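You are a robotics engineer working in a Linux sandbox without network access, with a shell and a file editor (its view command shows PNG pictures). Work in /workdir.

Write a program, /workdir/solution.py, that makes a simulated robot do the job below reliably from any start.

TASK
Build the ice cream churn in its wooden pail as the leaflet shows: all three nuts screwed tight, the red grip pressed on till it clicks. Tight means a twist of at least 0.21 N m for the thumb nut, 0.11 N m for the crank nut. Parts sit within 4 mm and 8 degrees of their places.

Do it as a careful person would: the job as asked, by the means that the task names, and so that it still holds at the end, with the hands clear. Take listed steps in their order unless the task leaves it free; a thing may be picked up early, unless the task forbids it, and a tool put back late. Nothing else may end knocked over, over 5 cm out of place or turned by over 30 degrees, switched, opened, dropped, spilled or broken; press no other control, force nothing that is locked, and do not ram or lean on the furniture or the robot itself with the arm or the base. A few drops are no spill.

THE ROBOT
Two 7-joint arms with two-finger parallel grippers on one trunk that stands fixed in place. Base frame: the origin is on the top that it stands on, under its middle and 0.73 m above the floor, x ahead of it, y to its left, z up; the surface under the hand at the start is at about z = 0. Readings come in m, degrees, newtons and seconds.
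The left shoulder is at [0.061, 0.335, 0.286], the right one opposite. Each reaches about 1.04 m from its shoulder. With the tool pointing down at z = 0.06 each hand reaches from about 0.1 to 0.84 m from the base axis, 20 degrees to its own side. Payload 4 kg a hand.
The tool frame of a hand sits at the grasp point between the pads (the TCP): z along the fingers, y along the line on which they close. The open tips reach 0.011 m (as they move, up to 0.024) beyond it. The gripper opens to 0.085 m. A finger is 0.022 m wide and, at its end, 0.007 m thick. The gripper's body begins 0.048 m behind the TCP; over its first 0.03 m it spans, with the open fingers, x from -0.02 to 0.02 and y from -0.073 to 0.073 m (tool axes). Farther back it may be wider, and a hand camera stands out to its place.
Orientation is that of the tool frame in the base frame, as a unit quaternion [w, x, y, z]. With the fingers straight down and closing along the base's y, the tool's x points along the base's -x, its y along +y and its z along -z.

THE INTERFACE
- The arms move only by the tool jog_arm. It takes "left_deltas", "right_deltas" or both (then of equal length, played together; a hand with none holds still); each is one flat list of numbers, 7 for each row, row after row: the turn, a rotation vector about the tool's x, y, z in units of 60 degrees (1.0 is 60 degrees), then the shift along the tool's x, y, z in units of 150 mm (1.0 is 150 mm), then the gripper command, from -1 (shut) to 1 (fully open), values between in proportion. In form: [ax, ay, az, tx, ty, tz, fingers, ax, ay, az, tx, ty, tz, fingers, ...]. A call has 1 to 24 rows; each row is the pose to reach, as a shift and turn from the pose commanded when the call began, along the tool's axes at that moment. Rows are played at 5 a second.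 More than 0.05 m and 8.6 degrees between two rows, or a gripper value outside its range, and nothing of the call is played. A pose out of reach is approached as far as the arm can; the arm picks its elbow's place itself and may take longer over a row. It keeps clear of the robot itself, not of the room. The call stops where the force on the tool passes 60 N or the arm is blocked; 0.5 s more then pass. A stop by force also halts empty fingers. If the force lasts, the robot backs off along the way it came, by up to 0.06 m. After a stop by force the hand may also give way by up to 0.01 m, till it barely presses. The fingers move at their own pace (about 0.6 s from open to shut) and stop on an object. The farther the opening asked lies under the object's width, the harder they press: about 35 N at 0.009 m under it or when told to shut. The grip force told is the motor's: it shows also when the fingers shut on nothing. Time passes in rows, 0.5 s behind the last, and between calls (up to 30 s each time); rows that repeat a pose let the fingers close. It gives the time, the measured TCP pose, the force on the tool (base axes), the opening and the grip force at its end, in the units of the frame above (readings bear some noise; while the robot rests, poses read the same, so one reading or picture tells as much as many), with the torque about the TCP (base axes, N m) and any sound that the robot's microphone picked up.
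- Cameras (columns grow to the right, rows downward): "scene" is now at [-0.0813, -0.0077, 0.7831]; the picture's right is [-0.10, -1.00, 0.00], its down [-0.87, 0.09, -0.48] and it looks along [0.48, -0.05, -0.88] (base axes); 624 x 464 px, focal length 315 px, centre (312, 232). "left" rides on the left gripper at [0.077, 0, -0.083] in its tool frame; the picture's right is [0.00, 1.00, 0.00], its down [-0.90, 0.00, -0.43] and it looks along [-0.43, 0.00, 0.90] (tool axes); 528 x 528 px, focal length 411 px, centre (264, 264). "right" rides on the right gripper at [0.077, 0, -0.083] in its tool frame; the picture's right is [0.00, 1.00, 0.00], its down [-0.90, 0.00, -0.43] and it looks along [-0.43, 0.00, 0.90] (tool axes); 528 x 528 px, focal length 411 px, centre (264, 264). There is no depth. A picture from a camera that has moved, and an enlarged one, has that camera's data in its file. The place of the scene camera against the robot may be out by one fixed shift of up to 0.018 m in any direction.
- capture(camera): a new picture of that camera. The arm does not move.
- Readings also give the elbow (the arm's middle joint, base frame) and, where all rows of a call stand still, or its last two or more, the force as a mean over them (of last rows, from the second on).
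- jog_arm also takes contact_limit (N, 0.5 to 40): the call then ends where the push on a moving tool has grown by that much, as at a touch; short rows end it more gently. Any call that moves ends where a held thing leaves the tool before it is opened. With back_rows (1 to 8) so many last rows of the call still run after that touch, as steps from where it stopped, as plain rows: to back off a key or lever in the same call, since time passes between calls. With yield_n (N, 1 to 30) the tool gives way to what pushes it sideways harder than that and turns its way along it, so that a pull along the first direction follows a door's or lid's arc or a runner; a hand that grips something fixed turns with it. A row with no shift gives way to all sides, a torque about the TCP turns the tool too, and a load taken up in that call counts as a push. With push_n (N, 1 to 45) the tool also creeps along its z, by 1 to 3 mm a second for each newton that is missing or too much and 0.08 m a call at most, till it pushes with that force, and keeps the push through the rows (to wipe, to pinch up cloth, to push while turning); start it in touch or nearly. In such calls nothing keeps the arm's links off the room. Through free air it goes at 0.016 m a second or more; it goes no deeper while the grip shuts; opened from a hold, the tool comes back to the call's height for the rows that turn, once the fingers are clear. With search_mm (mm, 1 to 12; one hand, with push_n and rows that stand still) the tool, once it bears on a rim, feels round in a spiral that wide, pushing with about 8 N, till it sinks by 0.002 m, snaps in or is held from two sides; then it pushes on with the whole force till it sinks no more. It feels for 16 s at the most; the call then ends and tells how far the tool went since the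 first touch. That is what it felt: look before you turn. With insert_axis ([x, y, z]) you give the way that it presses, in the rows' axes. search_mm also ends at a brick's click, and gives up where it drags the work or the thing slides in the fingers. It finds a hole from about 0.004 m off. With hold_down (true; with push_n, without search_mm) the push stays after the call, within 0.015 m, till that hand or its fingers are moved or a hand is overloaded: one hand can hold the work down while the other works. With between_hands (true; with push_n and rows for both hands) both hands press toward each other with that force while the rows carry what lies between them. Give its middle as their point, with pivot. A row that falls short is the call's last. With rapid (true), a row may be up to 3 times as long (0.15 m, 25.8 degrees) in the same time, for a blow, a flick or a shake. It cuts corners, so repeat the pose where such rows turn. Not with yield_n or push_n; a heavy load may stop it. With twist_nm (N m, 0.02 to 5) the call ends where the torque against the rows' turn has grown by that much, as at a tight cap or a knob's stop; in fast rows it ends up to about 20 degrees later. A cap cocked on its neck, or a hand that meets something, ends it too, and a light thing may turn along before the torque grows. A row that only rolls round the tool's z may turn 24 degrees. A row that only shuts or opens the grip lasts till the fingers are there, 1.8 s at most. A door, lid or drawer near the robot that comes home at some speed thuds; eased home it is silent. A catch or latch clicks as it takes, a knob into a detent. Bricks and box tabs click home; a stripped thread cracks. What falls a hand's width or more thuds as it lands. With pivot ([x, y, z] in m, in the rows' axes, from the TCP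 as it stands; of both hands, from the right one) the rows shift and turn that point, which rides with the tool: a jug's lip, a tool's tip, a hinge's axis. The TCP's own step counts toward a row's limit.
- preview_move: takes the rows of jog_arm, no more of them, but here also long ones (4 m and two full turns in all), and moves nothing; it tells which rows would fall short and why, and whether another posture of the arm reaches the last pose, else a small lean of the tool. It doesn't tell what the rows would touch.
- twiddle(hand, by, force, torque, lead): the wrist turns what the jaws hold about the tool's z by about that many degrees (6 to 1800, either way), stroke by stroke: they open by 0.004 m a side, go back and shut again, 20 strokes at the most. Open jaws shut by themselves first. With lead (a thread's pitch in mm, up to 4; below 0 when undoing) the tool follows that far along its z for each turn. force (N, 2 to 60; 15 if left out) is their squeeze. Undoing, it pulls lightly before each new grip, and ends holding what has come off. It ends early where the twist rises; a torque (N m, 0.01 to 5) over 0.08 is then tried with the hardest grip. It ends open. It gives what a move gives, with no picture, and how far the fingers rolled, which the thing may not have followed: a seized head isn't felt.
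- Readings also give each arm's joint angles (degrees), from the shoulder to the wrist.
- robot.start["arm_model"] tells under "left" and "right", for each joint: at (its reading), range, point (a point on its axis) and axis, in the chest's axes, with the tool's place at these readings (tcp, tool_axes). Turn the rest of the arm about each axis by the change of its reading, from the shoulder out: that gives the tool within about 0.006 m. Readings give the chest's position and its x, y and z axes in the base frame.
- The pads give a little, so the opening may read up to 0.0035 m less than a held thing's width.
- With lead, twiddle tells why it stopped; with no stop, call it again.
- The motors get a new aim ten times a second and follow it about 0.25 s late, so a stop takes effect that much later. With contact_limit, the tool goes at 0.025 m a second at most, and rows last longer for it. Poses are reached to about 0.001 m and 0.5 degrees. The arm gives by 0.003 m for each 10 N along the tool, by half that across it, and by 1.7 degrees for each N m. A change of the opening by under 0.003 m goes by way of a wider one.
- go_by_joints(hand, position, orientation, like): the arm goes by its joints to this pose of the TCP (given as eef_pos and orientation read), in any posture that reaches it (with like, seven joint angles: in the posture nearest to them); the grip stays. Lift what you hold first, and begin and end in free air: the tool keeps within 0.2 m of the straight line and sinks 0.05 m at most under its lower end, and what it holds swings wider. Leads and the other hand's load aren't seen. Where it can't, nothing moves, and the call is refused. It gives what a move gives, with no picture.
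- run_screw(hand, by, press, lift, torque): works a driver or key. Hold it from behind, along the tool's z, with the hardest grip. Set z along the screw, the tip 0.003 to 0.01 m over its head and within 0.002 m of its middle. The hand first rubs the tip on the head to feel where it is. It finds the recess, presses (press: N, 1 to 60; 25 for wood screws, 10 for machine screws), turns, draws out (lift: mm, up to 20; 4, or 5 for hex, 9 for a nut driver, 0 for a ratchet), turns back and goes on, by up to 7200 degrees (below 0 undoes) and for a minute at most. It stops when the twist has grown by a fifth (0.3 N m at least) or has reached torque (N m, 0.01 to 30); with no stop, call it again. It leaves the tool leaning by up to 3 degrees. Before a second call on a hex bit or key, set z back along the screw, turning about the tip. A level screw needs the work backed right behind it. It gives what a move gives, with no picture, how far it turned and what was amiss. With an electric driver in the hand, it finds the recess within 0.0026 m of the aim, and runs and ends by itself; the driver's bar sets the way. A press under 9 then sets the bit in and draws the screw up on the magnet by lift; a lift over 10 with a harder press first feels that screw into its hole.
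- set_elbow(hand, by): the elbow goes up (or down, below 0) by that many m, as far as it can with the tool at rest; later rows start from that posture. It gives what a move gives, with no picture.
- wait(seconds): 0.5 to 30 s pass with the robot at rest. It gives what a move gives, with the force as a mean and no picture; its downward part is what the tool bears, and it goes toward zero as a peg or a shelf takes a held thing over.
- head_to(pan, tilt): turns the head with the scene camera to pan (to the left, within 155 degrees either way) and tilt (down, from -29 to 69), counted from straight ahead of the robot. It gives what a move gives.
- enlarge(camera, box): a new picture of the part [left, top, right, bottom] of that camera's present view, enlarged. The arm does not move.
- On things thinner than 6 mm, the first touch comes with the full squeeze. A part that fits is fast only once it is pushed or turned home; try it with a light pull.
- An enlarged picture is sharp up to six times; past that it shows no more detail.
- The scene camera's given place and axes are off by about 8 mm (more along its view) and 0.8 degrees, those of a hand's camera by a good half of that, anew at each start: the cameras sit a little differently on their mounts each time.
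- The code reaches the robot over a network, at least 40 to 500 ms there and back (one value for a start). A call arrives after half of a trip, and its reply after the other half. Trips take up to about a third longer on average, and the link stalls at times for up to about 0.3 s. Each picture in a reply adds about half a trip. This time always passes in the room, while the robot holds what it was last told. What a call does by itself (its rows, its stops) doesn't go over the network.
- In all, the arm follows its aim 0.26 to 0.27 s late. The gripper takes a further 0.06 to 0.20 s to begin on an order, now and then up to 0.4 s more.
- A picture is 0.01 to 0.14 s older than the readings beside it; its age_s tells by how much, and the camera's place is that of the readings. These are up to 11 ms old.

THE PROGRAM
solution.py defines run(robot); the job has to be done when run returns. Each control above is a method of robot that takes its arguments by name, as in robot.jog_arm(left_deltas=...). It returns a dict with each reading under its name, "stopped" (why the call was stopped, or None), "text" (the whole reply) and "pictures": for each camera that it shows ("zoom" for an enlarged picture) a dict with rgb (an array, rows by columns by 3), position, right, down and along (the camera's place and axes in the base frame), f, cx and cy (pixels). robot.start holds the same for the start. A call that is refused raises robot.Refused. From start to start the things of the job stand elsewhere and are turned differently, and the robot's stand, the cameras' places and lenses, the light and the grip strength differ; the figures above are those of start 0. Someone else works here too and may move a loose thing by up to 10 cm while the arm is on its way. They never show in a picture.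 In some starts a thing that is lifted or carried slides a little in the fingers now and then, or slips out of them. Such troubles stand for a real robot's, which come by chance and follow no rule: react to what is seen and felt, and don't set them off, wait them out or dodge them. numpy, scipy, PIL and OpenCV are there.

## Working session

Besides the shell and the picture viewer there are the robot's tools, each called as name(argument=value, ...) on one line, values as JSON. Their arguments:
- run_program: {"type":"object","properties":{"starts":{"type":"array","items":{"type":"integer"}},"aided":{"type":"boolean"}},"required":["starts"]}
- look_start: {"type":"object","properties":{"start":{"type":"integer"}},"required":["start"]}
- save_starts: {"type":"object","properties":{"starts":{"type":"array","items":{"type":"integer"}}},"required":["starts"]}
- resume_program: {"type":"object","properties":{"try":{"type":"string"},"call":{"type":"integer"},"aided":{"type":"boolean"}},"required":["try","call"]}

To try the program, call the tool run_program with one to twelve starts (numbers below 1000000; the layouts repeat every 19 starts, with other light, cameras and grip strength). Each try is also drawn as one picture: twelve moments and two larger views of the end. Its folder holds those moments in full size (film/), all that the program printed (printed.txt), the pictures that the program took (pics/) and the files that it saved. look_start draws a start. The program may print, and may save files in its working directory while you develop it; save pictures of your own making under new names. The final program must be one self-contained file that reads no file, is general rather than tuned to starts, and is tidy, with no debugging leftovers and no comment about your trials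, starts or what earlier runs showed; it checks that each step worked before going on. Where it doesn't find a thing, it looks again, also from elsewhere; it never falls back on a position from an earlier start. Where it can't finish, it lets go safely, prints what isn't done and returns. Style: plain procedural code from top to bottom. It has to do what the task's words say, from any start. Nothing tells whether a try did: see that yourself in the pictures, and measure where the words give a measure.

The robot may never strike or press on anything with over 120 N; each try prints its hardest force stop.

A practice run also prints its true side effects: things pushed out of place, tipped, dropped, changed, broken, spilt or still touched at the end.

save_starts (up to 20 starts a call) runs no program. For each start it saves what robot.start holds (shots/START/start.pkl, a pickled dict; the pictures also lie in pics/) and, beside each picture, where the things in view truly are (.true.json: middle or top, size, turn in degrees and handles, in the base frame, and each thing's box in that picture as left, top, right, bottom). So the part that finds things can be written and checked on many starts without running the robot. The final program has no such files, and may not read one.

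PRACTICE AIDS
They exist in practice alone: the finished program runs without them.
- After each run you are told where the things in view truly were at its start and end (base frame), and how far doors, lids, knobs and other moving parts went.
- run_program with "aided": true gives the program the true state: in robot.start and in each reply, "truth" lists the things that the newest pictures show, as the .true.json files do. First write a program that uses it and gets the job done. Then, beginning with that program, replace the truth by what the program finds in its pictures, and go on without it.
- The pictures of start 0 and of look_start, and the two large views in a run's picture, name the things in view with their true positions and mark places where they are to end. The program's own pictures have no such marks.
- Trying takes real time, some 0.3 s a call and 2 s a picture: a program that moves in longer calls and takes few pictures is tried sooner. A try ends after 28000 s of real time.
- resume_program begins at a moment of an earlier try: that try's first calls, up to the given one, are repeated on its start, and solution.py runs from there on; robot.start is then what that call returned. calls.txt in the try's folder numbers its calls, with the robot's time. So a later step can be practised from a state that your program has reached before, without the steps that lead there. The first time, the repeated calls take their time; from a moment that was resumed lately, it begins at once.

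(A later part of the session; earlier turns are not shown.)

```bash
cd /workdir; cat src/a_head.py src/b_parts.py src/c_geom.py
```

```text
"""Builds the ice cream churn in its pail, step by step as the leaflet shows.

Lengths are in metres and angles in degrees. A pose is a 4 x 4 matrix in the base frame.
"""
import functools
import itertools

import cv2
import numpy as np
from scipy.optimize import least_squares
from scipy.spatial.transform import Rotation

# ---------------------------------------------------------------- poses

UP = np.array([0.0, 0.0, 1.0])


def pose(position=(0, 0, 0), yaw=0.0, pitch=0.0, roll=0.0):
    T = np.eye(4)
    T[:3, :3] = Rotation.from_euler("ZYX", [yaw, pitch, roll], degrees=True).as_matrix()
    T[:3, 3] = position
    return T


def twist(x):
    """The pose made of the shift x[:3] and the rotation vector x[3:] (radians)."""
    T = np.eye(4)
    T[:3, :3] = Rotation.from_rotvec(x[3:6]).as_matrix()
    T[:3, 3] = x[:3]
    return T


def inverse(T):
    return np.linalg.inv(T)


def apply(T, points):
    return np.asarray(points, float) @ T[:3, :3].T + T[:3, 3]


def shifted(T, by):
    out = T.copy()
    out[:3, 3] += by
    return out


def raised(T, height):
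    return shifted(T, height * UP)


def norm(v):
    return np.linalg.norm(v, axis=-1)


def wrap(angle, period=360.0):
    return (angle + period / 2) % period - period / 2


def bearing(v):
    return float(np.degrees(np.arctan2(v[1], v[0])))


def yaw_of(T):
    return bearing(T[:3, 0])


def tilt_of(T):
    return float(np.degrees(np.arccos(np.clip(T[2, 2], -1, 1))))


def turn_between(A, B):
    return float(np.degrees(Rotation.from_matrix(A[:3, :3].T @ B[:3, :3]).magnitude()))


def apart(A, B):
    return float(norm(A[:3, 3] - B[:3, 3]))


# ---------------------------------------------------------------- the parts
# Sizes are written in millimetres. A part's frame is at the middle of its foot, z up.
# show names the edges that pictures are expected to have: top, bottom, sides, hole's top, hole's low end.


def box(x, y, length, width, z0, z1, show="tbs"):
    return dict(kind="box", x=x / 1e3, y=y / 1e3, a=length / 2e3, b=width / 2e3, z0=z0 / 1e3, z1=z1 / 1e3, show=show)


def drum(x, y, across, z0, z1, show="tbs", bore=0.0, top=None):
    return dict(kind="drum", x=x / 1e3, y=y / 1e3, r=across / 2e3, top=(top or across) / 2e3, bore=bore / 2e3,
                z0=z0 / 1e3, z1=z1 / 1e3, show=show)


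PAIL = [drum(0, 0, 179.5, 0, 92, "th", bore=162), drum(0, 0, 170, 0, 12, ""), drum(0, 0, 107, 12, 26, "thl", bore=100)]
for side in (-1, 1):
    PAIL += [box(101 * side, 0, 23, 37.3, 0, 149.8), drum(101 * side, 0, 7.8, 149.8, 177, "bs"),
             drum(101 * side, 0, 7.8, 177, 178.3, "t", top=5.8)]
DASHER = [drum(0, 0, 14, 8, 154, "ts"), box(0, 0, 11, 7, 154, 170.5, "sb"), drum(0, 0, 5.6, 170.5, 184.5, "s"),
          drum(0, 0, 5.6, 184.5, 186, "t", top=4), box(0, 0, 10, 90, 0, 8.3),
          box(0, 0, 38, 10, 65, 74, "t"), box(0, 0, 38, 10, 0, 16, "")]
for side in (-1, 1):
    DASHER += [box(31.7 * side, 0, 25.8, 14, 64.5, 74.5), box(31.7 * side, 0, 25.8, 14, 0, 16.5, "ts")]
SHAPES = {
    "pail": PAIL,
    "pack": [box(0, 0, 44.6, 20.6, 0, 90), drum(0, 0, 14, 90, 95)],
    "can": [drum(0, 0, 96.6, 0, 108.3, "tbsh", bore=93), drum(0, 0, 93, 0, 4, "t")],
    "dasher": DASHER,
    "holder": [box(0, 0, 48, 80, 0, 28.3)],
    "slat": [box(0, 0, 19.7, 4.2, 0, 92)],
    "lid": [drum(0, 0, 106, 0, 11), drum(0, 0, 29.7, 11, 27, "tbsh", bore=15.5)],
    "bridge": [box(0, 0, 240, 37.7, 0, 15), drum(0, 0, 21.4, 15, 15, "t"),
               drum(101, 0, 9.4, 15, 15, "t"), drum(-101, 0, 9.4, 15, 15, "t")],
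    "thumb nut": [drum(0, 0, 28.9, 5.8, 18.2, "tbsh", bore=9), drum(0, 0, 16, 0, 5.8, "", bore=9)],
    "bush": [drum(0, 0, 29.9, 12.7, 19, "tbsh", bore=15), drum(0, 0, 18, 0, 12.7, "bs", bore=15)],
    "crank": [box(0, 0, 27.8, 25.7, 0, 15.5), box(43.6, 0, 59.4, 17.5, 0, 9), box(0, 0, 12, 8, 15.5, 15.5, "t"),
              drum(62, 0, 7.9, 9, 45, "bs"), drum(62, 0, 7.9, 45, 46, "t", top=5.5)],
    "crank nut": [drum(0, 0, 27.4, 5.8, 18.8), drum(0, 0, 26, 18.8, 21.8, "t", top=22),
                  drum(0, 0, 22, 21.8, 24, "", top=11), drum(0, 0, 16, 0, 5.8, "")],
    "grip": [drum(0, 0, 17.3, 0, 24, "bs", top=24), drum(0, 0, 24, 24, 37.3, "ts"),
             drum(0, 0, 24, 37.3, 42.7, "ts", top=20), drum(0, 0, 20, 42.7, 45.8, "", top=10)],
    "rack": [box(0, 0, 192, 48.5, 0, 33)] + [box(x, 0, 3, 10, 33, 101, "s") for x in range(-80, 81, 32)],
    "mould": [drum(0, 0, 23, 0, 50, "bs", top=36), drum(0, 0, 42, 50, 53, "t"), drum(0, 0, 38, 53, 76, "tsh", bore=32)],
}


def reach_of_tips(gap):
    """How far the fingertips lie beyond the TCP at this opening."""
    return 0.024 - 0.0572 * (0.9945 - np.sqrt(1 - (gap / 0.1144 - 0.1045) ** 2))


def hand_solids(gap):
    """The gripper and wrist in the tool frame; the pads come first."""
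    g, t = gap * 500, reach_of_tips(gap) * 1000
    solids = [box(0, side * (g + 3.5), 22, 7, t - 38, t) for side in (-1, 1)]
    for side in (-1, 1):
        elbow = 48 - 0.35 * g
        solids += [box(0, side * (g + 11), 22, 8, t - 40, t - 6), box(0, side * (g + 19.5), 36, 33, t - 58, t - 39),
                   box(0, side * (g + 3 + elbow / 2), 38, elbow, -50, t - 58)]
    return solids + [box(0, 0, 40, 128 + 0.6 * g, -104, -48), drum(0, 0, 78, -260, -103),
                     box(-45, 0, 23, 40, -121, -85), box(82, 0, 37, 27, -121, -86), box(50, 0, 30, 12, -128, -104),
                     box(55, 0, 50, 96, -173, -145)]


# ---------------------------------------------------------------- solids: edges, hiding, distance


def edges_of(solids, eye, spacing):
    """Points on the creases and outlines of the solids as seen from eye, with their directions."""
    points, tangents = [np.zeros((0, 3))], [np.zeros((0, 3))]

    def line(a, b):
        a, b = np.array(a, float), np.array(b, float)
        n = int(norm(b - a) / spacing) + 1
        points.append(a + np.outer(0.08 + 0.84 * (np.arange(n) + 0.5) / n, b - a))
        tangents.append(np.tile((b - a) / norm(b - a), (n, 1)))

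    def circle(x, y, r, z):
        a = np.linspace(0, 2 * np.pi, 4 * max(4, int(1.6 * r / spacing)), endpoint=False)
        points.append(np.c_[x + r * np.cos(a), y + r * np.sin(a), z + 0 * a])
        tangents.append(np.c_[-np.sin(a), np.cos(a), 0 * a])

    for s in solids:
        x, y, z0, z1, show = s["x"], s["y"], s["z0"], s["z1"], s["show"]
        if s["kind"] == "box":
            corners = [(x + i * s["a"], y + j * s["b"]) for i, j in ((1, 1), (-1, 1), (-1, -1), (1, -1))]
            for p, q in zip(corners, corners[1:] + corners[:1]):
                for letter, a, b in (("t", (*p, z1), (*q, z1)), ("b", (*p, z0), (*q, z0)), ("s", (*p, z0), (*p, z1))):
                    if letter in show:
                        line(a, b)
            continue
        for letter, r, z in (("t", s["top"], z1), ("b", s["r"], z0), ("h", s["bore"], z1), ("l", s["bore"], z0)):
            if letter in show:
                circle(x, y, r, z)
        away = np.hypot(eye[0] - x, eye[1] - y)
        r_eye = s["r"] + (s["top"] - s["r"]) * (eye[2] - z0) / max(z1 - z0, 1e-9)
        if "s" in show and away > abs(r_eye):
            for side in (-1, 1):
                a = np.arctan2(eye[1] - y, eye[0] - x) + side * np.arccos(r_eye / away)
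                line((x + s["r"] * np.cos(a), y + s["r"] * np.sin(a), z0),
                     (x + s["top"] * np.cos(a), y + s["top"] * np.sin(a), z1))
    return np.vstack(points), np.vstack(tangents)


def hidden_by(solids, points, eye, grow=-0.0002):
    """Which of the points have one of the solids between them and the eye."""
    ray = eye - points
    ray = np.where(np.abs(ray) < 1e-9, 1e-9, ray)
    hidden = np.zeros(len(points), bool)

    def slab(axis, low, high):
        a, b = (low - grow - points[:, axis]) / ray[:, axis], (high + grow - points[:, axis]) / ray[:, axis]
        return np.minimum(a, b), np.maximum(a, b)

    def column(x, y, r):
        px, py = points[:, 0] - x, points[:, 1] - y
        a = ray[:, 0] ** 2 + ray[:, 1] ** 2
        b = (px * ray[:, 0] + py * ray[:, 1]) / a
        root = np.sqrt(np.maximum(b * b - (px * px + py * py - r * r) / a, 0))
        return -b - root, -b + root

    for s in solids:
        if s["z1"] == s["z0"]:
            continue
        if s["kind"] == "box":
            spans = [slab(0, s["x"] - s["a"], s["x"] + s["a"]), slab(1, s["y"] - s["b"], s["y"] + s["b"])]
        else:
            spans = [column(s["x"], s["y"], min(s["r"], s["top"]) + grow)]
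        spans.append(slab(2, s["z0"], s["z1"]))
        enter = np.maximum(np.max([span[0] for span in spans], axis=0), 0)
        leave = np.minimum(np.min([span[1] for span in spans], axis=0), 1)
        through = leave > enter + 1e-7
        if s.get("bore"):
            a, b = column(s["x"], s["y"], s["bore"] - grow)
            through &= (enter < a) | (leave > b)
        hidden |= through
    return hidden


def distance_to(solids, points):
    """How far each point is from the nearest solid; below zero inside one."""
    best = np.full(len(points), np.inf)
    for s in solids:
        dx, dy = np.abs(points[:, 0] - s["x"]), np.abs(points[:, 1] - s["y"])
        dz = np.maximum(s["z0"] - points[:, 2], points[:, 2] - s["z1"])
        if s["kind"] == "box":
            d = np.array([dx - s["a"], dy - s["b"], dz])
        else:
            r = np.hypot(dx, dy)
            d = np.array([np.maximum(r - max(s["r"], s["top"]), s["bore"] - r if s["bore"] else -1.0), dz])
        best = np.minimum(best, np.sqrt((np.maximum(d, 0) ** 2).sum(0)) + np.minimum(d.max(0), 0))
    return best
```

```bash
cd /workdir; cat src/d_fit.py src/e_robot.py
```

```text
# ---------------------------------------------------------------- fitting a shape to the edges in pictures

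CLEAR_EDGE = 0.02


def project(view, points):
    """Pixel places and depths of points; a pixel's middle is at a whole number."""
    p = (np.asarray(points, float) - view["pose"][:3, 3]) @ view["pose"][:3, :3]
    depth = np.maximum(p[..., 2], 1e-3)
    return p[..., :2] / depth[..., None] * view["f"] + view["centre"], p[..., 2]


def rays_of(view, pixels):
    p = (np.asarray(pixels, float) - view["centre"]) / view["f"]
    return np.concatenate([p, np.ones(p.shape[:-1] + (1,))], axis=-1) @ view["pose"][:3, :3].T


def on_level(view, pixels, height):
    """Where the rays through the pixels meet a level plane."""
    eye, ray = view["pose"][:3, 3], rays_of(view, pixels)
    return eye + ray * ((height - eye[2]) / np.minimum(ray[..., 2:], -1e-3))


def in_frame(view, pixels, border=2):
    h, w = view["rgb"].shape[:2]
    return (pixels >= border).all(-1) & (pixels[..., 0] < w - 1 - border) & (pixels[..., 1] < h - 1 - border)


def sample(image, pixels):
    flat = np.ascontiguousarray(pixels, np.float32).reshape(-1, 2)
    padded = np.pad(flat, ((0, 1024 - len(flat) % 1024), (0, 0))).reshape(-1, 1024, 2)
    out = cv2.remap(image, padded, None, cv2.INTER_LINEAR, borderMode=cv2.BORDER_REPLICATE)
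    return out.reshape((-1,) + image.shape[2:])[:len(flat)].reshape(pixels.shape[:-1] + image.shape[2:])


def smooth(view, blur):
    """The picture with its dark tones lifted, blurred by about that many pixels."""
    blur = float(min((0.7, 1.2, 2.0, 3.5, 6.0), key=lambda b: abs(np.log(b / blur))))
    if blur not in view["cache"]:
        view["cache"][blur] = cv2.GaussianBlur(np.sqrt(view["rgb"].astype(np.float32) / 255 + 0.02), (0, 0), blur)
    return view["cache"][blur], blur


def unhidden(view, points, blockers):
    """Which points are in the picture and behind neither the fingers nor one of the blockers."""
    pixels, depth = project(view, points)
    keep = in_frame(view, pixels) & (depth > 0.02)
    for solids, T in list(blockers) + view["fingers"]:
        if keep.any():
            back = inverse(T)
            keep[keep] = ~hidden_by(solids, apply(back, points[keep]), apply(back, view["pose"][:3, 3]), 0.0005)
    return keep


def visible_edges(view, solids, T, blockers, spacing):
    """Edge points in the shape's own frame that this view can see, and their directions."""
    eye = apply(inverse(T), view["pose"][:3, 3])
    points, tangents = edges_of(solids, eye, spacing)
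    keep = ~hidden_by(solids, points, eye) & unhidden(view, apply(T, points), blockers)
    return points[keep], tangents[keep]


def edge_normals(view, T, points, tangents):
    pixels, depth = project(view, apply(T, points))
    along = project(view, apply(T, points + 1e-4 * tangents))[0] - pixels
    along /= np.maximum(norm(along), 1e-9)[:, None]
    return pixels, np.c_[-along[:, 1], along[:, 0]], depth / view["f"]


def find_edges(view, pixels, normals, reach):
    """The nearest clear edge across each point, within reach pixels: its offset and its strength."""
    image, blur = smooth(view, max(reach / 6, 0.4 * view["zoom"], 0.7))
    step = max(0.5, reach / 12)
    count = int(np.ceil(reach / step)) + 1
    offsets = np.arange(-count - 1, count + 2) * step
    across = pixels[:, None] + offsets[None, :, None] * normals[:, None]
    along = np.c_[normals[:, 1], -normals[:, 0]][:, None] * 1.5 * blur
    profile = sum(sample(image, across + k * along) for k in (-1, 0, 1)) / 3
    slope = norm(profile[:, 2:] - profile[:, :-2]) / (2 * step) * (blur + 0.5)
    inner, offsets = slope[:, 1:-1], offsets[2:-2]
    peaks = np.where((inner >= slope[:, :-2]) & (inner > slope[:, 2:]), inner, 0)
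    best = np.argmax(np.sqrt(peaks) * np.exp(-(offsets / reach) ** 2), axis=1)
    rows = np.arange(len(pixels))
    a, b, c = slope[rows, best], slope[rows, best + 1], slope[rows, best + 2]
    return offsets[best] + step * np.clip(0.5 * (a - c) / np.minimum(a - 2 * b + c, -1e-9), -1, 1), peaks[rows, best]


def edge_misses(view, T, points, tangents, reach):
    """For each edge point: how far off the picture's edge is, the spread allowed, its weight, and the way across."""
    pixels, normals, size = edge_normals(view, T, points, tangents)
    span = max(reach / np.median(size), 1.5)
    offset, strength = find_edges(view, pixels, normals, span)
    across = np.c_[normals, -(normals * (pixels - view["centre"])).sum(1) / view["f"]] @ view["pose"][:3, :3].T
    return np.c_[offset * size, 0.4 * span * size, np.minimum(strength / CLEAR_EDGE, 1) ** 2], across


def slopes_in(frame, places, across):
    """How the places move across their edges for a shift along and a turn about each axis of the frame."""
    local = across @ frame[:3, :3]
    return np.c_[local, np.cross(apply(inverse(frame), places), local)]


def robust_step(slopes, misses, spread, moved):
    """The change that best removes the misses, paying no heed to stray edges; and the share that it suits."""
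    miss, scale, weight = misses.T
    change = np.zeros(len(spread))
    for k in range(8):
        w = weight / scale ** 2 / (1 + ((miss - slopes @ change) / scale / (3 if k < 2 else 1)) ** 2) ** 2 / 4
        change = np.linalg.solve(slopes.T @ (slopes * w[:, None]) + np.diag(spread ** -2.0),
                                 slopes.T @ (w * miss) - moved / spread ** 2)
    return change, float(np.mean(np.sqrt(weight) * (np.abs(miss - slopes @ change) < 2 * scale)))


def fit(views, solids, T, free, reaches, blockers=(), spacing=0.002):
    """Moves the shape till its edges lie on those in the pictures.

    free gives the expected error of T along and about the shape's own axes (0 where it is known).
    Returns the pose and the share of the visible edge points that an edge in the picture bears out.
    """
    axes = np.flatnonzero(free)
    first, moved, support = T, np.zeros(6), 0.0
    for reach in reaches:
        seen = [(view, *visible_edges(view, solids, T, blockers, spacing)) for view in views]
        seen = [entry for entry in seen if len(entry[1]) >= 6]
        if not seen:
            return T, 0.0
        for _ in range(2):
            found = [edge_misses(view, T, points, tangents, reach) for view, points, tangents in seen]
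            misses, across = (np.vstack(column) for column in zip(*found))
            slopes = slopes_in(T, apply(T, np.vstack([points for _, points, _ in seen])), across)
            change, support = robust_step(slopes[:, axes], misses, np.array(free, float)[axes], moved[axes])
            moved[axes] += change
            T = first @ twist(moved)
    return T, support


# ---------------------------------------------------------------- the robot

HANDS = ("right", "left")
FULL_GAP = 0.0854
POINTING_DOWN = pose(pitch=180)
CAMERA_MOUNT = pose((0.0771, 0, -0.0836), pitch=-25.5) @ pose(yaw=90)
TRUNK = [drum(0, 0, 104, 0, 90), box(-18, 0, 190, 54, 85, 127)]
POLE = np.array([[-0.244 * (z - 0.09), 0, z, 0.02 if z < 0.72 else 0.11] for z in np.arange(0.1, 0.85, 0.03)])

rig = {}
world = {}


class Trouble(Exception):
    """A step did not work; the caller may look again and repeat it."""


def call(name, **arguments):
    reply = getattr(rig["robot"], name)(**arguments)
    if "left_eef_pos" in reply:
        rig["now"] = reply
    trace(name, arguments, reply)  #DBG
    return reply


def reading(hand, name):
    return np.array(rig["now"][hand + "_" + name], float)


def read_pose(hand):
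    w, x, y, z = reading(hand, "orientation")
    T = pose(reading(hand, "eef_pos"))
    T[:3, :3] = Rotation.from_quat([x, y, z, w]).as_matrix()
    return T


def tool(hand):
    """The tool's pose, as the hand's camera last bore it out."""
    return read_pose(hand) @ rig["trim"][hand]


def gap_of(hand):
    return float(reading(hand, "finger_gap"))


def blend(A, B, share):
    """The pose that share of the way from A to B."""
    spin = Rotation.from_matrix(A[:3, :3].T @ B[:3, :3]).as_rotvec()
    return shifted(A @ twist(np.r_[0, 0, 0, spin * share]), (B - A)[:3, 3] * share)


def aim_of(hand):
    """The pose that the arm is told to hold. Each move ends a little off it, so one reading counts in part."""
    told, seen = rig["aim"][hand], tool(hand)
    if told is None or apart(told, seen) > 0.002 or turn_between(told, seen) > 1:
        return seen
    return blend(told, seen, 0.4)


def jog(hand, targets, gap=None, step=0.045, turn=8.0, rest=0, **options):
    """Moves the tool in straight lines through the poses; gap is the opening asked of the fingers."""
    if gap is not None:
        rig["gap"][hand] = gap
    fingers = float(np.clip(2 * rig["gap"][hand] / FULL_GAP - 1, -1, 1))
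    origin = last = aim_of(hand)
    way = []
    for target in targets:
        count = max(1, int(np.ceil(apart(last, target) / step)), int(np.ceil(turn_between(last, target) / turn)))
        way += [blend(last, target, k / count) for k in range(1, count + 1)]
        last = target
    way += [last] * rest
    while True:
        rows = [inverse(origin) @ T for T in way[:24]]
        flat = [float(v) for T in rows for v in
                (*Rotation.from_matrix(T[:3, :3]).as_rotvec(degrees=True) / 60, *T[:3, 3] / 0.15, fingers)]
        reply = call("jog_arm", **{hand + "_deltas": np.round(flat, 6).tolist()}, **options)
        if len(way) <= 24 or reply["stopped"]:
            break
        origin, way = way[23], way[24:]
    if targets:
        rig["aim"][hand] = None if reply["stopped"] or "push_n" in options else last
    return reply


def set_fingers(hand, gap):
    return jog(hand, [], gap, rest=1)


def learn_arms(start):
    chest = np.array(start["chest position"])
    rig["arm"] = {}
    for hand in HANDS:
        model = start["arm_model"][hand]
        points = np.array(model["point"]) + chest
        shoulder = np.r_[points[0, :2], points[1, 2]]
        rig["arm"][hand] = dict(shoulder=shoulder, sense=np.sign(model["axis"][0][2]), limits=np.array(model["range"]),
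                                lengths=norm(np.diff([points[1], points[3], points[5], model["tcp"] + chest], axis=0)))


def about(axis, angle):
    c, s = np.cos(np.radians(angle)), np.sin(np.radians(angle))
    return np.array([[c, -s, 0], [s, c, 0], [0, 0, 1]] if axis == "z" else [[c, 0, s], [0, 1, 0], [-s, 0, c]])


def zyz_angles(R):
    """The turns about z, y and z that make up R, with the last kept within a quarter turn."""
    last = wrap(np.degrees(np.arctan2(R[2, 1], -R[2, 0])), 180) if np.hypot(R[2, 0], R[2, 1]) > 1e-6 else 0.0
    R = R @ about("z", -last)
    return np.degrees(np.arctan2(-R[0, 1], R[1, 1])), np.degrees(np.arctan2(-R[2, 0], R[2, 2])), last


def forward(hand, q):
    """The tool's pose and the places of shoulder, elbow and wrist at these joint angles."""
    arm = rig["arm"][hand]
    k = arm["sense"]
    R, joints = about("z", k * q[0]), [arm["shoulder"]]
    for length, bend, roll in zip(arm["lengths"], q[1::2], q[2::2]):
        R = R @ about("y", bend) @ about("z", -k * roll)
        joints.append(joints[-1] + length * R[:, 2])
    T = np.eye(4)
    T[:3, :3], T[:3, 3] = R @ about("z", 180), joints[3]
    return T, np.array(joints[:3])


def joints_for(hand, T, swivel=0.0):
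    """Joint angles that reach T with the elbow up, swung out by swivel; None if there are none."""
    arm = rig["arm"][hand]
    upper, fore, wrist_to_tcp = arm["lengths"]
    line = T[:3, 3] - wrist_to_tcp * T[:3, 2] - arm["shoulder"]
    span = norm(line)
    if not upper - fore < span < upper + fore:
        return None
    bend = np.degrees(np.arccos((span ** 2 - upper ** 2 - fore ** 2) / (2 * upper * fore)))
    lift = np.degrees(np.arccos((span ** 2 + upper ** 2 - fore ** 2) / (2 * upper * span)))
    R = (about("z", bearing(line)) @ about("y", np.degrees(np.arccos(line[2] / span))) @ about("z", swivel)
         @ about("y", -lift))
    a1, a2, a3 = zyz_angles(R)
    a7, a6, a5 = zyz_angles(((R @ about("y", bend)).T @ T[:3, :3] @ about("z", 180)).T)
    k = arm["sense"]
    return np.array([k * a1, a2, -k * a3, bend, k * a5, -a6, k * a7])


def joint_room(hand, q):
    """How many degrees the tightest joint is from the end of its travel."""
    limits = rig["arm"][hand]["limits"] + np.array([[0, 0]] * 3 + [[10, 0]] + [[0, 0]] * 3)
    return float(min((q - limits[:, 0]).min(), (limits[:, 1] - q).min()))


def arm_balls(hand, q):
    """Balls (x, y, z, radius) that cover the upper arm, the forearm and the wrist."""
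    T, (shoulder, elbow, wrist) = forward(hand, q)
    links = ((shoulder, elbow, 9, 0.06), (elbow, wrist, 8, 0.052), (wrist, T[:3, 3] - 0.24 * T[:3, 2], 2, 0.045))
    return np.vstack([np.c_[np.linspace(a, b, n), np.full(n, r)] for a, b, n, r in links])


def column_of(hand):
    x, y, z = rig["arm"][hand]["shoulder"] * 1000
    return [drum(x, y, 98, 0, z), drum(x, y, 140, z - 55, z + 50)]


def other(hand):
    return HANDS[1 - HANDS.index(hand)]


# ---------------------------------------------------------------- pictures


def camera_pose(picture):
    u, _, vt = np.linalg.svd(np.c_[picture["right"], picture["down"], picture["along"]])
    T = pose(picture["position"])
    T[:3, :3] = u @ vt
    return T


def take(camera, window=None):
    """A new picture, or an enlarged part of one, with its camera's true pose."""
    if window is None:
        picture = call("capture", camera=camera)["pictures"][camera]
    else:
        picture = call("enlarge", camera=camera, box=[int(v) for v in window])["pictures"]["zoom"]
    given = camera_pose(picture)
    view = dict(camera=camera, rgb=np.asarray(picture["rgb"], np.uint8), given=given, pose=given @ rig["mount"][camera],
                f=picture["f"], centre=np.array([picture["cx"], picture["cy"]]) - 0.5, cache={}, fingers=[],
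                zoom=picture["f"] / rig["lens"][camera]["f"])
    if camera in HANDS:
        view["tool"] = given @ inverse(CAMERA_MOUNT)
        view["fingers"] = [(hand_solids(gap_of(camera))[:9], view["tool"])]
        rig["trim"][camera] = inverse(read_pose(camera)) @ view["tool"]
    keep_view(view)  #DBG
    return view


def eye_of(hand, T):
    """The view, without a picture, that the hand's camera has with the tool at T."""
    return dict(rig["lens"][hand], pose=T @ CAMERA_MOUNT @ rig["mount"][hand], fingers=[])


def take_close(hand, points):
    """A picture of the hand's camera, enlarged as far as it keeps these points in."""
    eye = eye_of(hand, tool(hand))
    pixels = project(eye, points)[0]
    full = eye["rgb"].shape[0]
    low, high = np.clip(pixels.min(0) - 6, 0, full), np.clip(pixels.max(0) + 6, 0, full)
    size = int(max((high - low).max(), full / 4))
    if size > 0.85 * full:
        return take(hand)
    corner = np.clip((low + high - size) // 2, 0, full - size)
    return take(hand, [*corner, *(corner + size)])


def connect(robot):
    start = robot.start
    rig.clear()
    rig.update(robot=robot, now=start, gap={}, aim=dict.fromkeys(HANDS), trim={}, mount={}, lens={}, held={},
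               grey={}, dice=np.random.default_rng(0))
    world.update(things=[], views=[])
    for camera, picture in start["pictures"].items():
        rig["lens"][camera] = dict(f=picture["f"], centre=np.array([picture["cx"], picture["cy"]]) - 0.5,
                                   rgb=np.asarray(picture["rgb"]))
        rig["mount"][camera] = np.eye(4)
    for hand in HANDS:
        rig["gap"][hand], rig["trim"][hand], rig["held"][hand] = FULL_GAP, np.eye(4), None
    learn_arms(start)
```

```bash
cd /workdir; cat src/f_move.py src/g_search.py
```

```text
# ---------------------------------------------------------------- keeping clear of things


def skin_of(solids, spacing=0.004):
    """Points along all edges of the solids, with further rings up the round ones."""
    whole = [dict(s, show="tbsh" if s.get("bore") else "tbs") for s in solids if s["z1"] > s["z0"]]
    rings = [dict(s, z1=z, show="t") for s in whole if s["kind"] == "drum" for z in np.arange(s["z0"], s["z1"], 0.012)[1:]]
    return edges_of(whole + rings, np.array([9.0, 0, 0]), spacing)[0]


def new_thing(kind, T, state="loose", solids=None):
    skin = skin_of(solids, 0.1) if solids else skin_of(SHAPES[kind])
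    solids = solids or SHAPES[kind]
    middle = (skin.min(0) + skin.max(0)) / 2
    return dict(kind=kind, T=T, state=state, on=None, solids=solids, skin=skin, middle=middle,
                size=norm(skin - middle).max())


def set_pose(thing, T):
    """Gives the thing a new pose, and takes along all that sits on it."""
    for rider in world["things"]:
        if rider["on"] is thing:
            set_pose(rider, T @ inverse(thing["T"]) @ rider["T"])
    thing["T"] = T


def things(kind=None, state=None):
    return [t for t in world["things"] if kind in (None, t["kind"]) and state in (None, t["state"])]


def middle_of(thing):
    return apply(thing["T"], thing["middle"])


def standing(*but):
    """All things that stand in a known place, but for those named."""
    return [t for t in world["things"] if t["state"] not in ("held", "lost") and not any(t is b for b in but)]


def hand_shape(gap):
    key = round(gap, 3)
    if key not in rig.setdefault("shapes", {}):
        solids = hand_solids(key)
        rig["shapes"][key] = solids, np.vstack([skin_of(solids[:4], 0.005), skin_of(solids[4:], 0.014)])
    return rig["shapes"][key]


def room_of(solids, skin, T, others, limit):
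    """How far a shape at T stays from the other things, up to limit."""
    points = apply(T, skin)
    low, high = points.min(0) - limit, points.max(0) + limit
    room, near = limit, [np.zeros((0, 3))]
    for thing in others:
        middle = middle_of(thing)
        if norm(np.clip(middle, low, high) - middle) < thing["size"]:
            close = points[norm(points - middle) < thing["size"] + limit]
            if len(close):
                room = min(room, distance_to(thing["solids"], apply(inverse(thing["T"]), close)).min())
                near.append(apply(thing["T"], thing["skin"]))
    near = np.vstack(near)
    near = near[((near > low) & (near < high)).all(1)]
    return min(room, distance_to(solids, apply(inverse(T), near)).min()) if len(near) else room


def hand_room(T, gap, others, limit=0.02):
    solids, skin = hand_shape(gap)
    return min(room_of(solids, skin, T, others, limit), apply(T, skin)[:, 2].min() + 0.004)


def balls_of(hand, q):
    """Balls (x, y, z, radius) that cover the arm with its hand."""
    grip = apply(forward(hand, q)[0], [(0, 0, -0.02), (0.02, 0, -0.09), (0.02, 0, -0.16)])
    return np.vstack([arm_balls(hand, q), np.c_[grip, (0.06, 0.085, 0.075)]])


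def between(a, b):
    return (norm(a[:, None, :3] - b[:, :3]) - a[:, 3:] - b[:, 3]).min()


def arm_room(hand, q, gap):
    """How far the arm and its hand stay from the robot's fixed parts and each other, and the arm from all things."""
    balls, T = arm_balls(hand, q), forward(hand, q)[0]
    skin = apply(T, hand_shape(gap)[1][::3])
    skin = np.c_[skin, np.zeros(len(skin))]
    whole = np.vstack([balls, skin])
    rooms = [between(whole, POLE), between(skin, balls[:7]), distance_to(column_of(hand), skin).min(),
             (distance_to(TRUNK + column_of(other(hand)), whole) - whole[:, 3]).min(), balls[2:, 2].min() - 0.06]
    rooms += [(distance_to(t["solids"], apply(inverse(t["T"]), balls[2:, :3])) - balls[2:, 3]).min()
              for t in standing() if t["size"] > 0.06]
    return min(rooms)


def posture_for(hand, poses, gap):
    """The easiest swivel of the elbow with which the arm takes all these poses, and its cost; or None."""
    for swivel in (0, -25, 25, -50, 50):
        qs = [joints_for(hand, T, swivel) for T in poses]
        if any(q is None for q in qs):
            return None
        slack = min(joint_room(hand, q) for q in qs)
        if slack > 4 and np.ptp(qs, axis=0)[:6].max() < 90 and np.ptp(qs, axis=0)[6] < 200:
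            room = min(arm_room(hand, q, gap) for q in qs)
            if room > 0.012:
                return swivel, abs(swivel) / 20 + max(0, 20 - slack) / 6 + max(0, 0.05 - room) * 60
    return None


# ---------------------------------------------------------------- going from place to place

FOLDED = (0.19, 0.44)


def sweep_is_clear(hand, a, b):
    """Whether arm, hand and load stay clear while the joints run evenly from a to b."""
    held, others = rig["held"][hand], standing()
    gap = max(gap_of(hand), rig["gap"][hand])
    steps = np.linspace(a, b, 2 + int(np.abs(b - a)[:6].max() / 3 + abs(b - a)[6] / 20))
    least, far_arm = None, balls_of(other(hand), reading(other(hand), "joint angles"))
    for q in steps:
        T = forward(hand, q)[0]
        rooms = [arm_room(hand, q, gap) + 0.008, hand_room(T, gap, others), between(balls_of(hand, q), far_arm) + 0.008]
        if held:
            at = T @ held["in_hand"]
            load = apply(at, held["skin"][::3])
            rooms += [room_of(held["solids"], held["skin"], at, others, 0.02), load[:, 2].min(),
                      distance_to(TRUNK + column_of("left") + column_of("right"), load).min()]
        least = np.minimum(rooms, 0.017) - 0.002 if least is None else least
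        if (np.array(rooms) < least).any():
            return False
    return True


def folded_pose(hand, direction, radius=FOLDED[0], height=FOLDED[1], roll=0.0):
    x, y, _ = rig["arm"][hand]["shoulder"]
    T = pose((x, y, height), direction) @ pose((radius, 0, 0))
    return T @ pose(yaw=180 + roll) @ POINTING_DOWN


def route_to(hand, T, swivel):
    """Joint angles to pass through on a clear way to T: direct, over the top, or drawn in."""
    here, goal = reading(hand, "joint angles"), joints_for(hand, T, swivel)
    if goal is None:
        return None
    start, shoulder = tool(hand), rig["arm"][hand]["shoulder"]
    routes = [[]]
    for more in (0.0, 0.06, 0.14):
        top = max(start[2, 3], T[2, 3]) + more
        a, b = joints_for(hand, raised(start, top - start[2, 3])), joints_for(hand, raised(T, top - T[2, 3]), swivel)
        routes += [[a], [b], [a, b]]
    for radius in (0.3, FOLDED[0]):
        a, b = (joints_for(hand, folded_pose(hand, bearing(P[:3, 3] - shoulder), radius)) for P in (start, T))
        a[6], b[6] = here[6], goal[6]
        routes += [[(a + b) / 2], [a, b]]
    for route in routes:
        if all(q is not None and joint_room(hand, q) > 1 for q in route):
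            stops = [here] + route + [goal]
            if all(sweep_is_clear(hand, a, b) for a, b in zip(stops, stops[1:])):
                return stops
    return None


def go_by_joints(hand, T, q):
    x, y, z, w = Rotation.from_matrix(T[:3, :3]).as_quat()
    rig["aim"][hand] = T
    try:
        return call("go_by_joints", hand=hand, position=T[:3, 3].tolist(), orientation=[w, x, y, z], like=q.tolist())
    except rig["robot"].Refused as refusal:
        raise Trouble(f"the {hand} arm cannot go there: {refusal}")


def travel(hand, T, swivel=0):
    """Takes the hand through free air to T and leaves the arm in its usual posture."""
    stops = route_to(hand, T, swivel)
    if stops is None:
        raise Trouble(f"no clear way for the {hand} hand")
    for a, b in zip(stops, stops[1:]):
        legs = np.linspace(a, b, 2 + int(np.abs(b - a)[:6].max() / 75))
        for a, b in zip(legs, legs[1:]):
            way = [forward(hand, q)[0] for q in np.linspace(a, b, 400)]
            marks = [tool(hand)]
            for P in way[5:-1]:
                if apart(P, marks[-1]) > 0.04 or turn_between(P, marks[-1]) > 7.3:
                    marks.append(P)
            if abs(a[2] - b[2]) < 30:
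                reply = jog(hand, marks[1:] + way[-1:])
            if np.abs(reading(hand, "joint angles") - b).max() > 20: say("leg", hand, a.round(), b.round(), reading(hand, "joint angles").round())  #DBG
            if np.abs(reading(hand, "joint angles") - b).max() > 20 or apart(tool(hand), way[-1]) > 0.004:
                reply = go_by_joints(hand, way[-1], b)
            if reply["stopped"]:
                raise Trouble(f"the {hand} arm was stopped on its way: {reply['stopped']}")


# ---------------------------------------------------------------- finding things in pictures
# Colours are (hue, its tolerance, least and most saturation, least and most brightness) against the table's grey.

CELL = 0.0015
WOOD, GREEN, BRASS = (29, 8, 0.25, 1, 0.3, 9), (137, 11, 0.15, 1, 0.25, 9), (58, 22, 0.12, 1, 0.75, 9)
COLOURS = {
    "pail": WOOD, "holder": WOOD, "rack": WOOD, "bridge": GREEN, "crank": GREEN, "thumb nut": BRASS, "bush": BRASS,
    "slat": (21, 7, 0.45, 1, 0.3, 9), "pack": (215, 14, 0.25, 1, 0.25, 9), "mould": (93, 14, 0.3, 1, 0.2, 9),
    "grip": (0, 12, 0.3, 1, 0.25, 9), "crank nut": (0, 180, 0, 0.3, 0, 0.68), "can": (0, 180, 0, 0.16, 0.25, 9),
    "lid": (0, 180, 0, 0.16, 1, 9), "dasher": (0, 180, 0, 0.16, 0.8, 9), "table": (0, 180, 0, 0.1, 0.35, 9)}
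SYMMETRY = {"pail": 180, "pack": 180, "dasher": 180, "holder": 180, "slat": 180, "bridge": 180, "rack": 180, "crank": 360}
PARTS = {"pail": 1, "pack": 6, "can": 1, "dasher": 1, "slat": 2, "lid": 1, "bridge": 1, "thumb nut": 2, "bush": 1,
         "crank": 1, "crank nut": 1, "grip": 1}
COUNTS = dict(PARTS, holder=1, rack=1, mould=6)


def learn_grey(views, places):
    """Takes the usual colour at these places on the table as the camera's grey."""
    seen = [sample(view["rgb"], project(view, places[unhidden(view, places, ())])[0]) for view in views]
    rig["grey"][views[0]["camera"]] = np.median(np.vstack(seen), axis=0)


def colour_mask(view, kind):
    if "hsv" not in view["cache"]:
        balanced = cv2.GaussianBlur(view["rgb"].astype(np.float32), (0, 0), 0.6) / rig["grey"][view["camera"]]
        view["cache"]["hsv"] = cv2.cvtColor(balanced.astype(np.float32), cv2.COLOR_RGB2HSV)
    h, s, v = cv2.split(view["cache"]["hsv"])
    hue, tolerance, s0, s1, v0, v1 = COLOURS[kind]
    return ((np.abs(wrap(h - hue)) <= tolerance) & (s >= s0) & (s <= s1) & (v >= v0) & (v <= v1)).astype(np.float32)


def open_mask(view):
    """1 where the picture shows the room, 0 at its border and on the fingers."""
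    if "open" not in view["cache"]:
        mask = np.pad(np.ones(np.array(view["rgb"].shape[:2]) - 8, np.float32), 4)
        for solids, T in view["fingers"]:
            for solid in solids:
                pixels, depth = project(view, apply(T, skin_of([solid], 0.005)))
                if (depth > 0.01).any():
                    outline = cv2.convexHull(pixels[depth > 0.01].astype(np.int32))
                    cv2.polylines(cv2.fillConvexPoly(mask, outline, 0), [outline], True, 0, 12)
        view["cache"]["open"] = mask
    return view["cache"]["open"]


def laid_flat(views, area, height, layer_of):
    """The mean over the views of a layer made from each, as if all they show lay at this height."""
    low, high = area
    size = tuple(np.ceil((high - low) / CELL).astype(int))
    total, count = 0.0, np.full(size[::-1] + (1,), 1e-3, np.float32)
    for view in views:
        K = np.array([[view["f"], 0, view["centre"][0]], [0, view["f"], view["centre"][1]], [0, 0, 1]])
        H = K @ inverse(view["pose"])[:3] @ [[CELL, 0, low[0]], [0, CELL, low[1]], [0, 0, height], [0, 0, 1]]

        def flat(image):
            return cv2.warpPerspective(image, H, size, flags=cv2.WARP_INVERSE_MAP | cv2.INTER_LINEAR)

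        weight = flat(open_mask(view))[..., None]
        total = total + weight * layer_of(view, flat, (view["pose"][2, 3] - height) / view["f"])
        count += weight
    return total / count


def edge_layer(view, flat, pixel_size):
    """The direction of the edges as a doubled angle, near length 1 where they are clear."""
    image = flat(smooth(view, 0.6 * CELL / pixel_size)[0])
    gx, gy = cv2.Sobel(image, -1, 1, 0, scale=1 / 8), cv2.Sobel(image, -1, 0, 1, scale=1 / 8)
    xx, yy, xy = (cv2.transform(product, np.ones((1, 3))) for product in (gx * gx, gy * gy, gx * gy))
    return np.dstack([yy - xx, -2 * xy]) / (xx + yy + 0.025 ** 2)[..., None]


@functools.cache
def inner_points(kind):
    """Points well inside the shape."""
    skin = skin_of(SHAPES[kind], 0.02)
    points = np.random.default_rng(0).uniform(skin.min(0), skin.max(0), (20000, 3))
    return points[distance_to(SHAPES[kind], points) < -0.0012][:300]


def candidates(kind, rest, views, area, cache, count):
    """The poses at which the colour and the edges seen from above fit the kind best."""
    solids, low = SHAPES[kind], area[0]
    inner = apply(rest, inner_points(kind))
    level = np.median(inner[:, 2])
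    inner = inner[np.argsort(np.abs(inner[:, 2] - level))[:40], :2]
    colour = laid_flat(views, area, level, lambda view, flat, _: flat(colour_mask(view, kind))[..., None])[..., 0]
    eye = apply(inverse(rest), 9 * UP)
    points, tangents = edges_of(solids, eye, 0.002)
    keep = ~hidden_by(solids, points + 0.0005 * eye / 9, eye, 0.0002)
    points, tangents = apply(rest, points), tangents @ rest[:3, :3].T
    keep &= np.abs(tangents[:, 2]) < 0.5
    points, tangents = (a[keep][::1 + keep.sum() // 90] for a in (points, tangents))
    heights = np.round(points[:, 2] / 0.004) * 0.004
    yaws = np.arange(0, SYMMETRY.get(kind, 1), np.clip(np.degrees(0.004 / norm(points[:, :2]).max()), 2.5, 10))
    turns = [about("z", yaw)[:2, :2] for yaw in yaws]
    ring = np.vstack([inner @ R.T for R in turns] + [-inner]) / CELL
    kernel = np.histogram2d(ring[:, 1], ring[:, 0], 181, [[-90.5, 90.5]] * 2)[0].astype(np.float32)
    likely = cv2.filter2D(colour, -1, kernel / kernel.sum(), borderType=cv2.BORDER_CONSTANT)[::2, ::2]
    cells = np.argwhere(likely > max(0.45 * likely.max(), 0.03))[:, ::-1] * 2
    if not len(cells):
        return []

    def gather(layer, offsets):
        at = np.clip(cells[:, None] + np.round(offsets / CELL).astype(int), 0, np.array(colour.shape[::-1]) - 1)
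        return layer[at[..., 1], at[..., 0]]

    scores = np.zeros((len(yaws), len(cells)))
    for height in np.unique(heights):
        if height not in cache:
            cache[height] = cv2.GaussianBlur(laid_flat(views, area, height, edge_layer), (0, 0), 0.8)
        for k, R in enumerate(turns):
            along = tangents[heights == height, :2] @ R.T
            doubled = np.c_[along[:, 0] ** 2 - along[:, 1] ** 2, 2 * along[:, 0] * along[:, 1]]
            scores[k] += np.einsum("cpk,pk->c", gather(cache[height], points[heights == height, :2] @ R.T), doubled)
    scores = scores / len(points) * [gather(colour, inner @ R.T).mean(1) for R in turns]
    best, found = scores.max(0), []
    while len(found) < count and best.max() > 0.03:
        k = best.argmax()
        found.append((best[k], pose((*(low + cells[k] * CELL), 0), yaws[scores[:, k].argmax()]) @ rest))
        best[norm(cells - cells[k]) * CELL < 0.02] = 0
    return found


def colour_share(kind, points, views, blockers):
    """The share of the points that have the kind's colour, and in how many views a point is seen."""
    shares = []
    for view in views:
        seen = points[unhidden(view, points, blockers)]
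        shares += list(sample(colour_mask(view, kind), project(view, seen)[0])) if len(seen) else []
    return (float(np.mean(shares)) if shares else 0.0), len(shares) / len(points)


def overlaps(kind, T, others):
    body = apply(T, inner_points(kind))
    return any((distance_to(t["solids"], apply(inverse(t["T"]), body)) < 0).mean() > 0.15 for t in others)


def free_on_table(kind, T):
    """The ways in which a thing at T can be off while it stays on the table, in its own axes."""
    upright = np.abs(T[2, :3]) > 0.7
    return (*np.where(upright, 0, 0.02), *np.where(upright & [True, True, kind in SYMMETRY], 0.5, 0))


def find(kinds, views, centre, radius):
    """Adds to the known things those of these kinds that the views show on the work table near the centre."""
    area, cache, proposals = np.array([centre[:2] - radius, centre[:2] + radius]), {}, []
    blockers = blockers_but()
    for kind in kinds:
        missing = COUNTS[kind] - len(things(kind))
        if not missing:
            continue
        for _, T in candidates(kind, np.eye(4), views, area, cache, COUNTS[kind] + 3):
            if overlaps(kind, T, standing()):
                continue
            T, support = fit(views, SHAPES[kind], T, free_on_table(kind, T), (0.005, 0.003, 0.002), blockers, 0.003)
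            colour, seen = colour_share(kind, apply(T, inner_points(kind)[:80]), views, blockers)
            around = lattice(T[:3, 3], 0.05 + norm(inner_points(kind)[:, :2]).max(), 0.02, 0)
            table = colour_share("table", around, views, blockers + [(SHAPES[kind], T)])[0]
            TEST.setdefault('props', []).append((kind, T, _, support, colour, seen, table))  #DBG
            neighbour = kind in ("rack", "mould")
            if support > (0.65 if neighbour else 0.77) and seen > (0.3 if neighbour else 0.9) and min(colour, table) > 0.5:
                proposals.append((support, kind, T))
    for _, kind, T in sorted(proposals, key=lambda p: -p[0]):
        if len(things(kind)) < COUNTS[kind] and not overlaps(kind, T, standing()):
            world["things"].append(new_thing(kind, T, "loose" if kind in PARTS else "fixed"))


def find_all(views, centre, radius):
    small = ("crank", "thumb nut", "bush", "crank nut", "grip")
    for kinds in (("pail", "can", "lid", "bridge"), ("pack", "dasher", "holder", "rack", "mould"), small):
        find(kinds, views, centre, radius)
    for holder in things("holder") if not things("slat") else ():
        for side in (-1, 1):
            slat = dict(new_thing("slat", holder["T"] @ pose((0, 0.02 * side, 0.008))), on=holder)
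            if colour_share("slat", apply(slat["T"], inner_points("slat")), views, blockers_but())[0] > 0.5:
                world["things"].append(slat)
```

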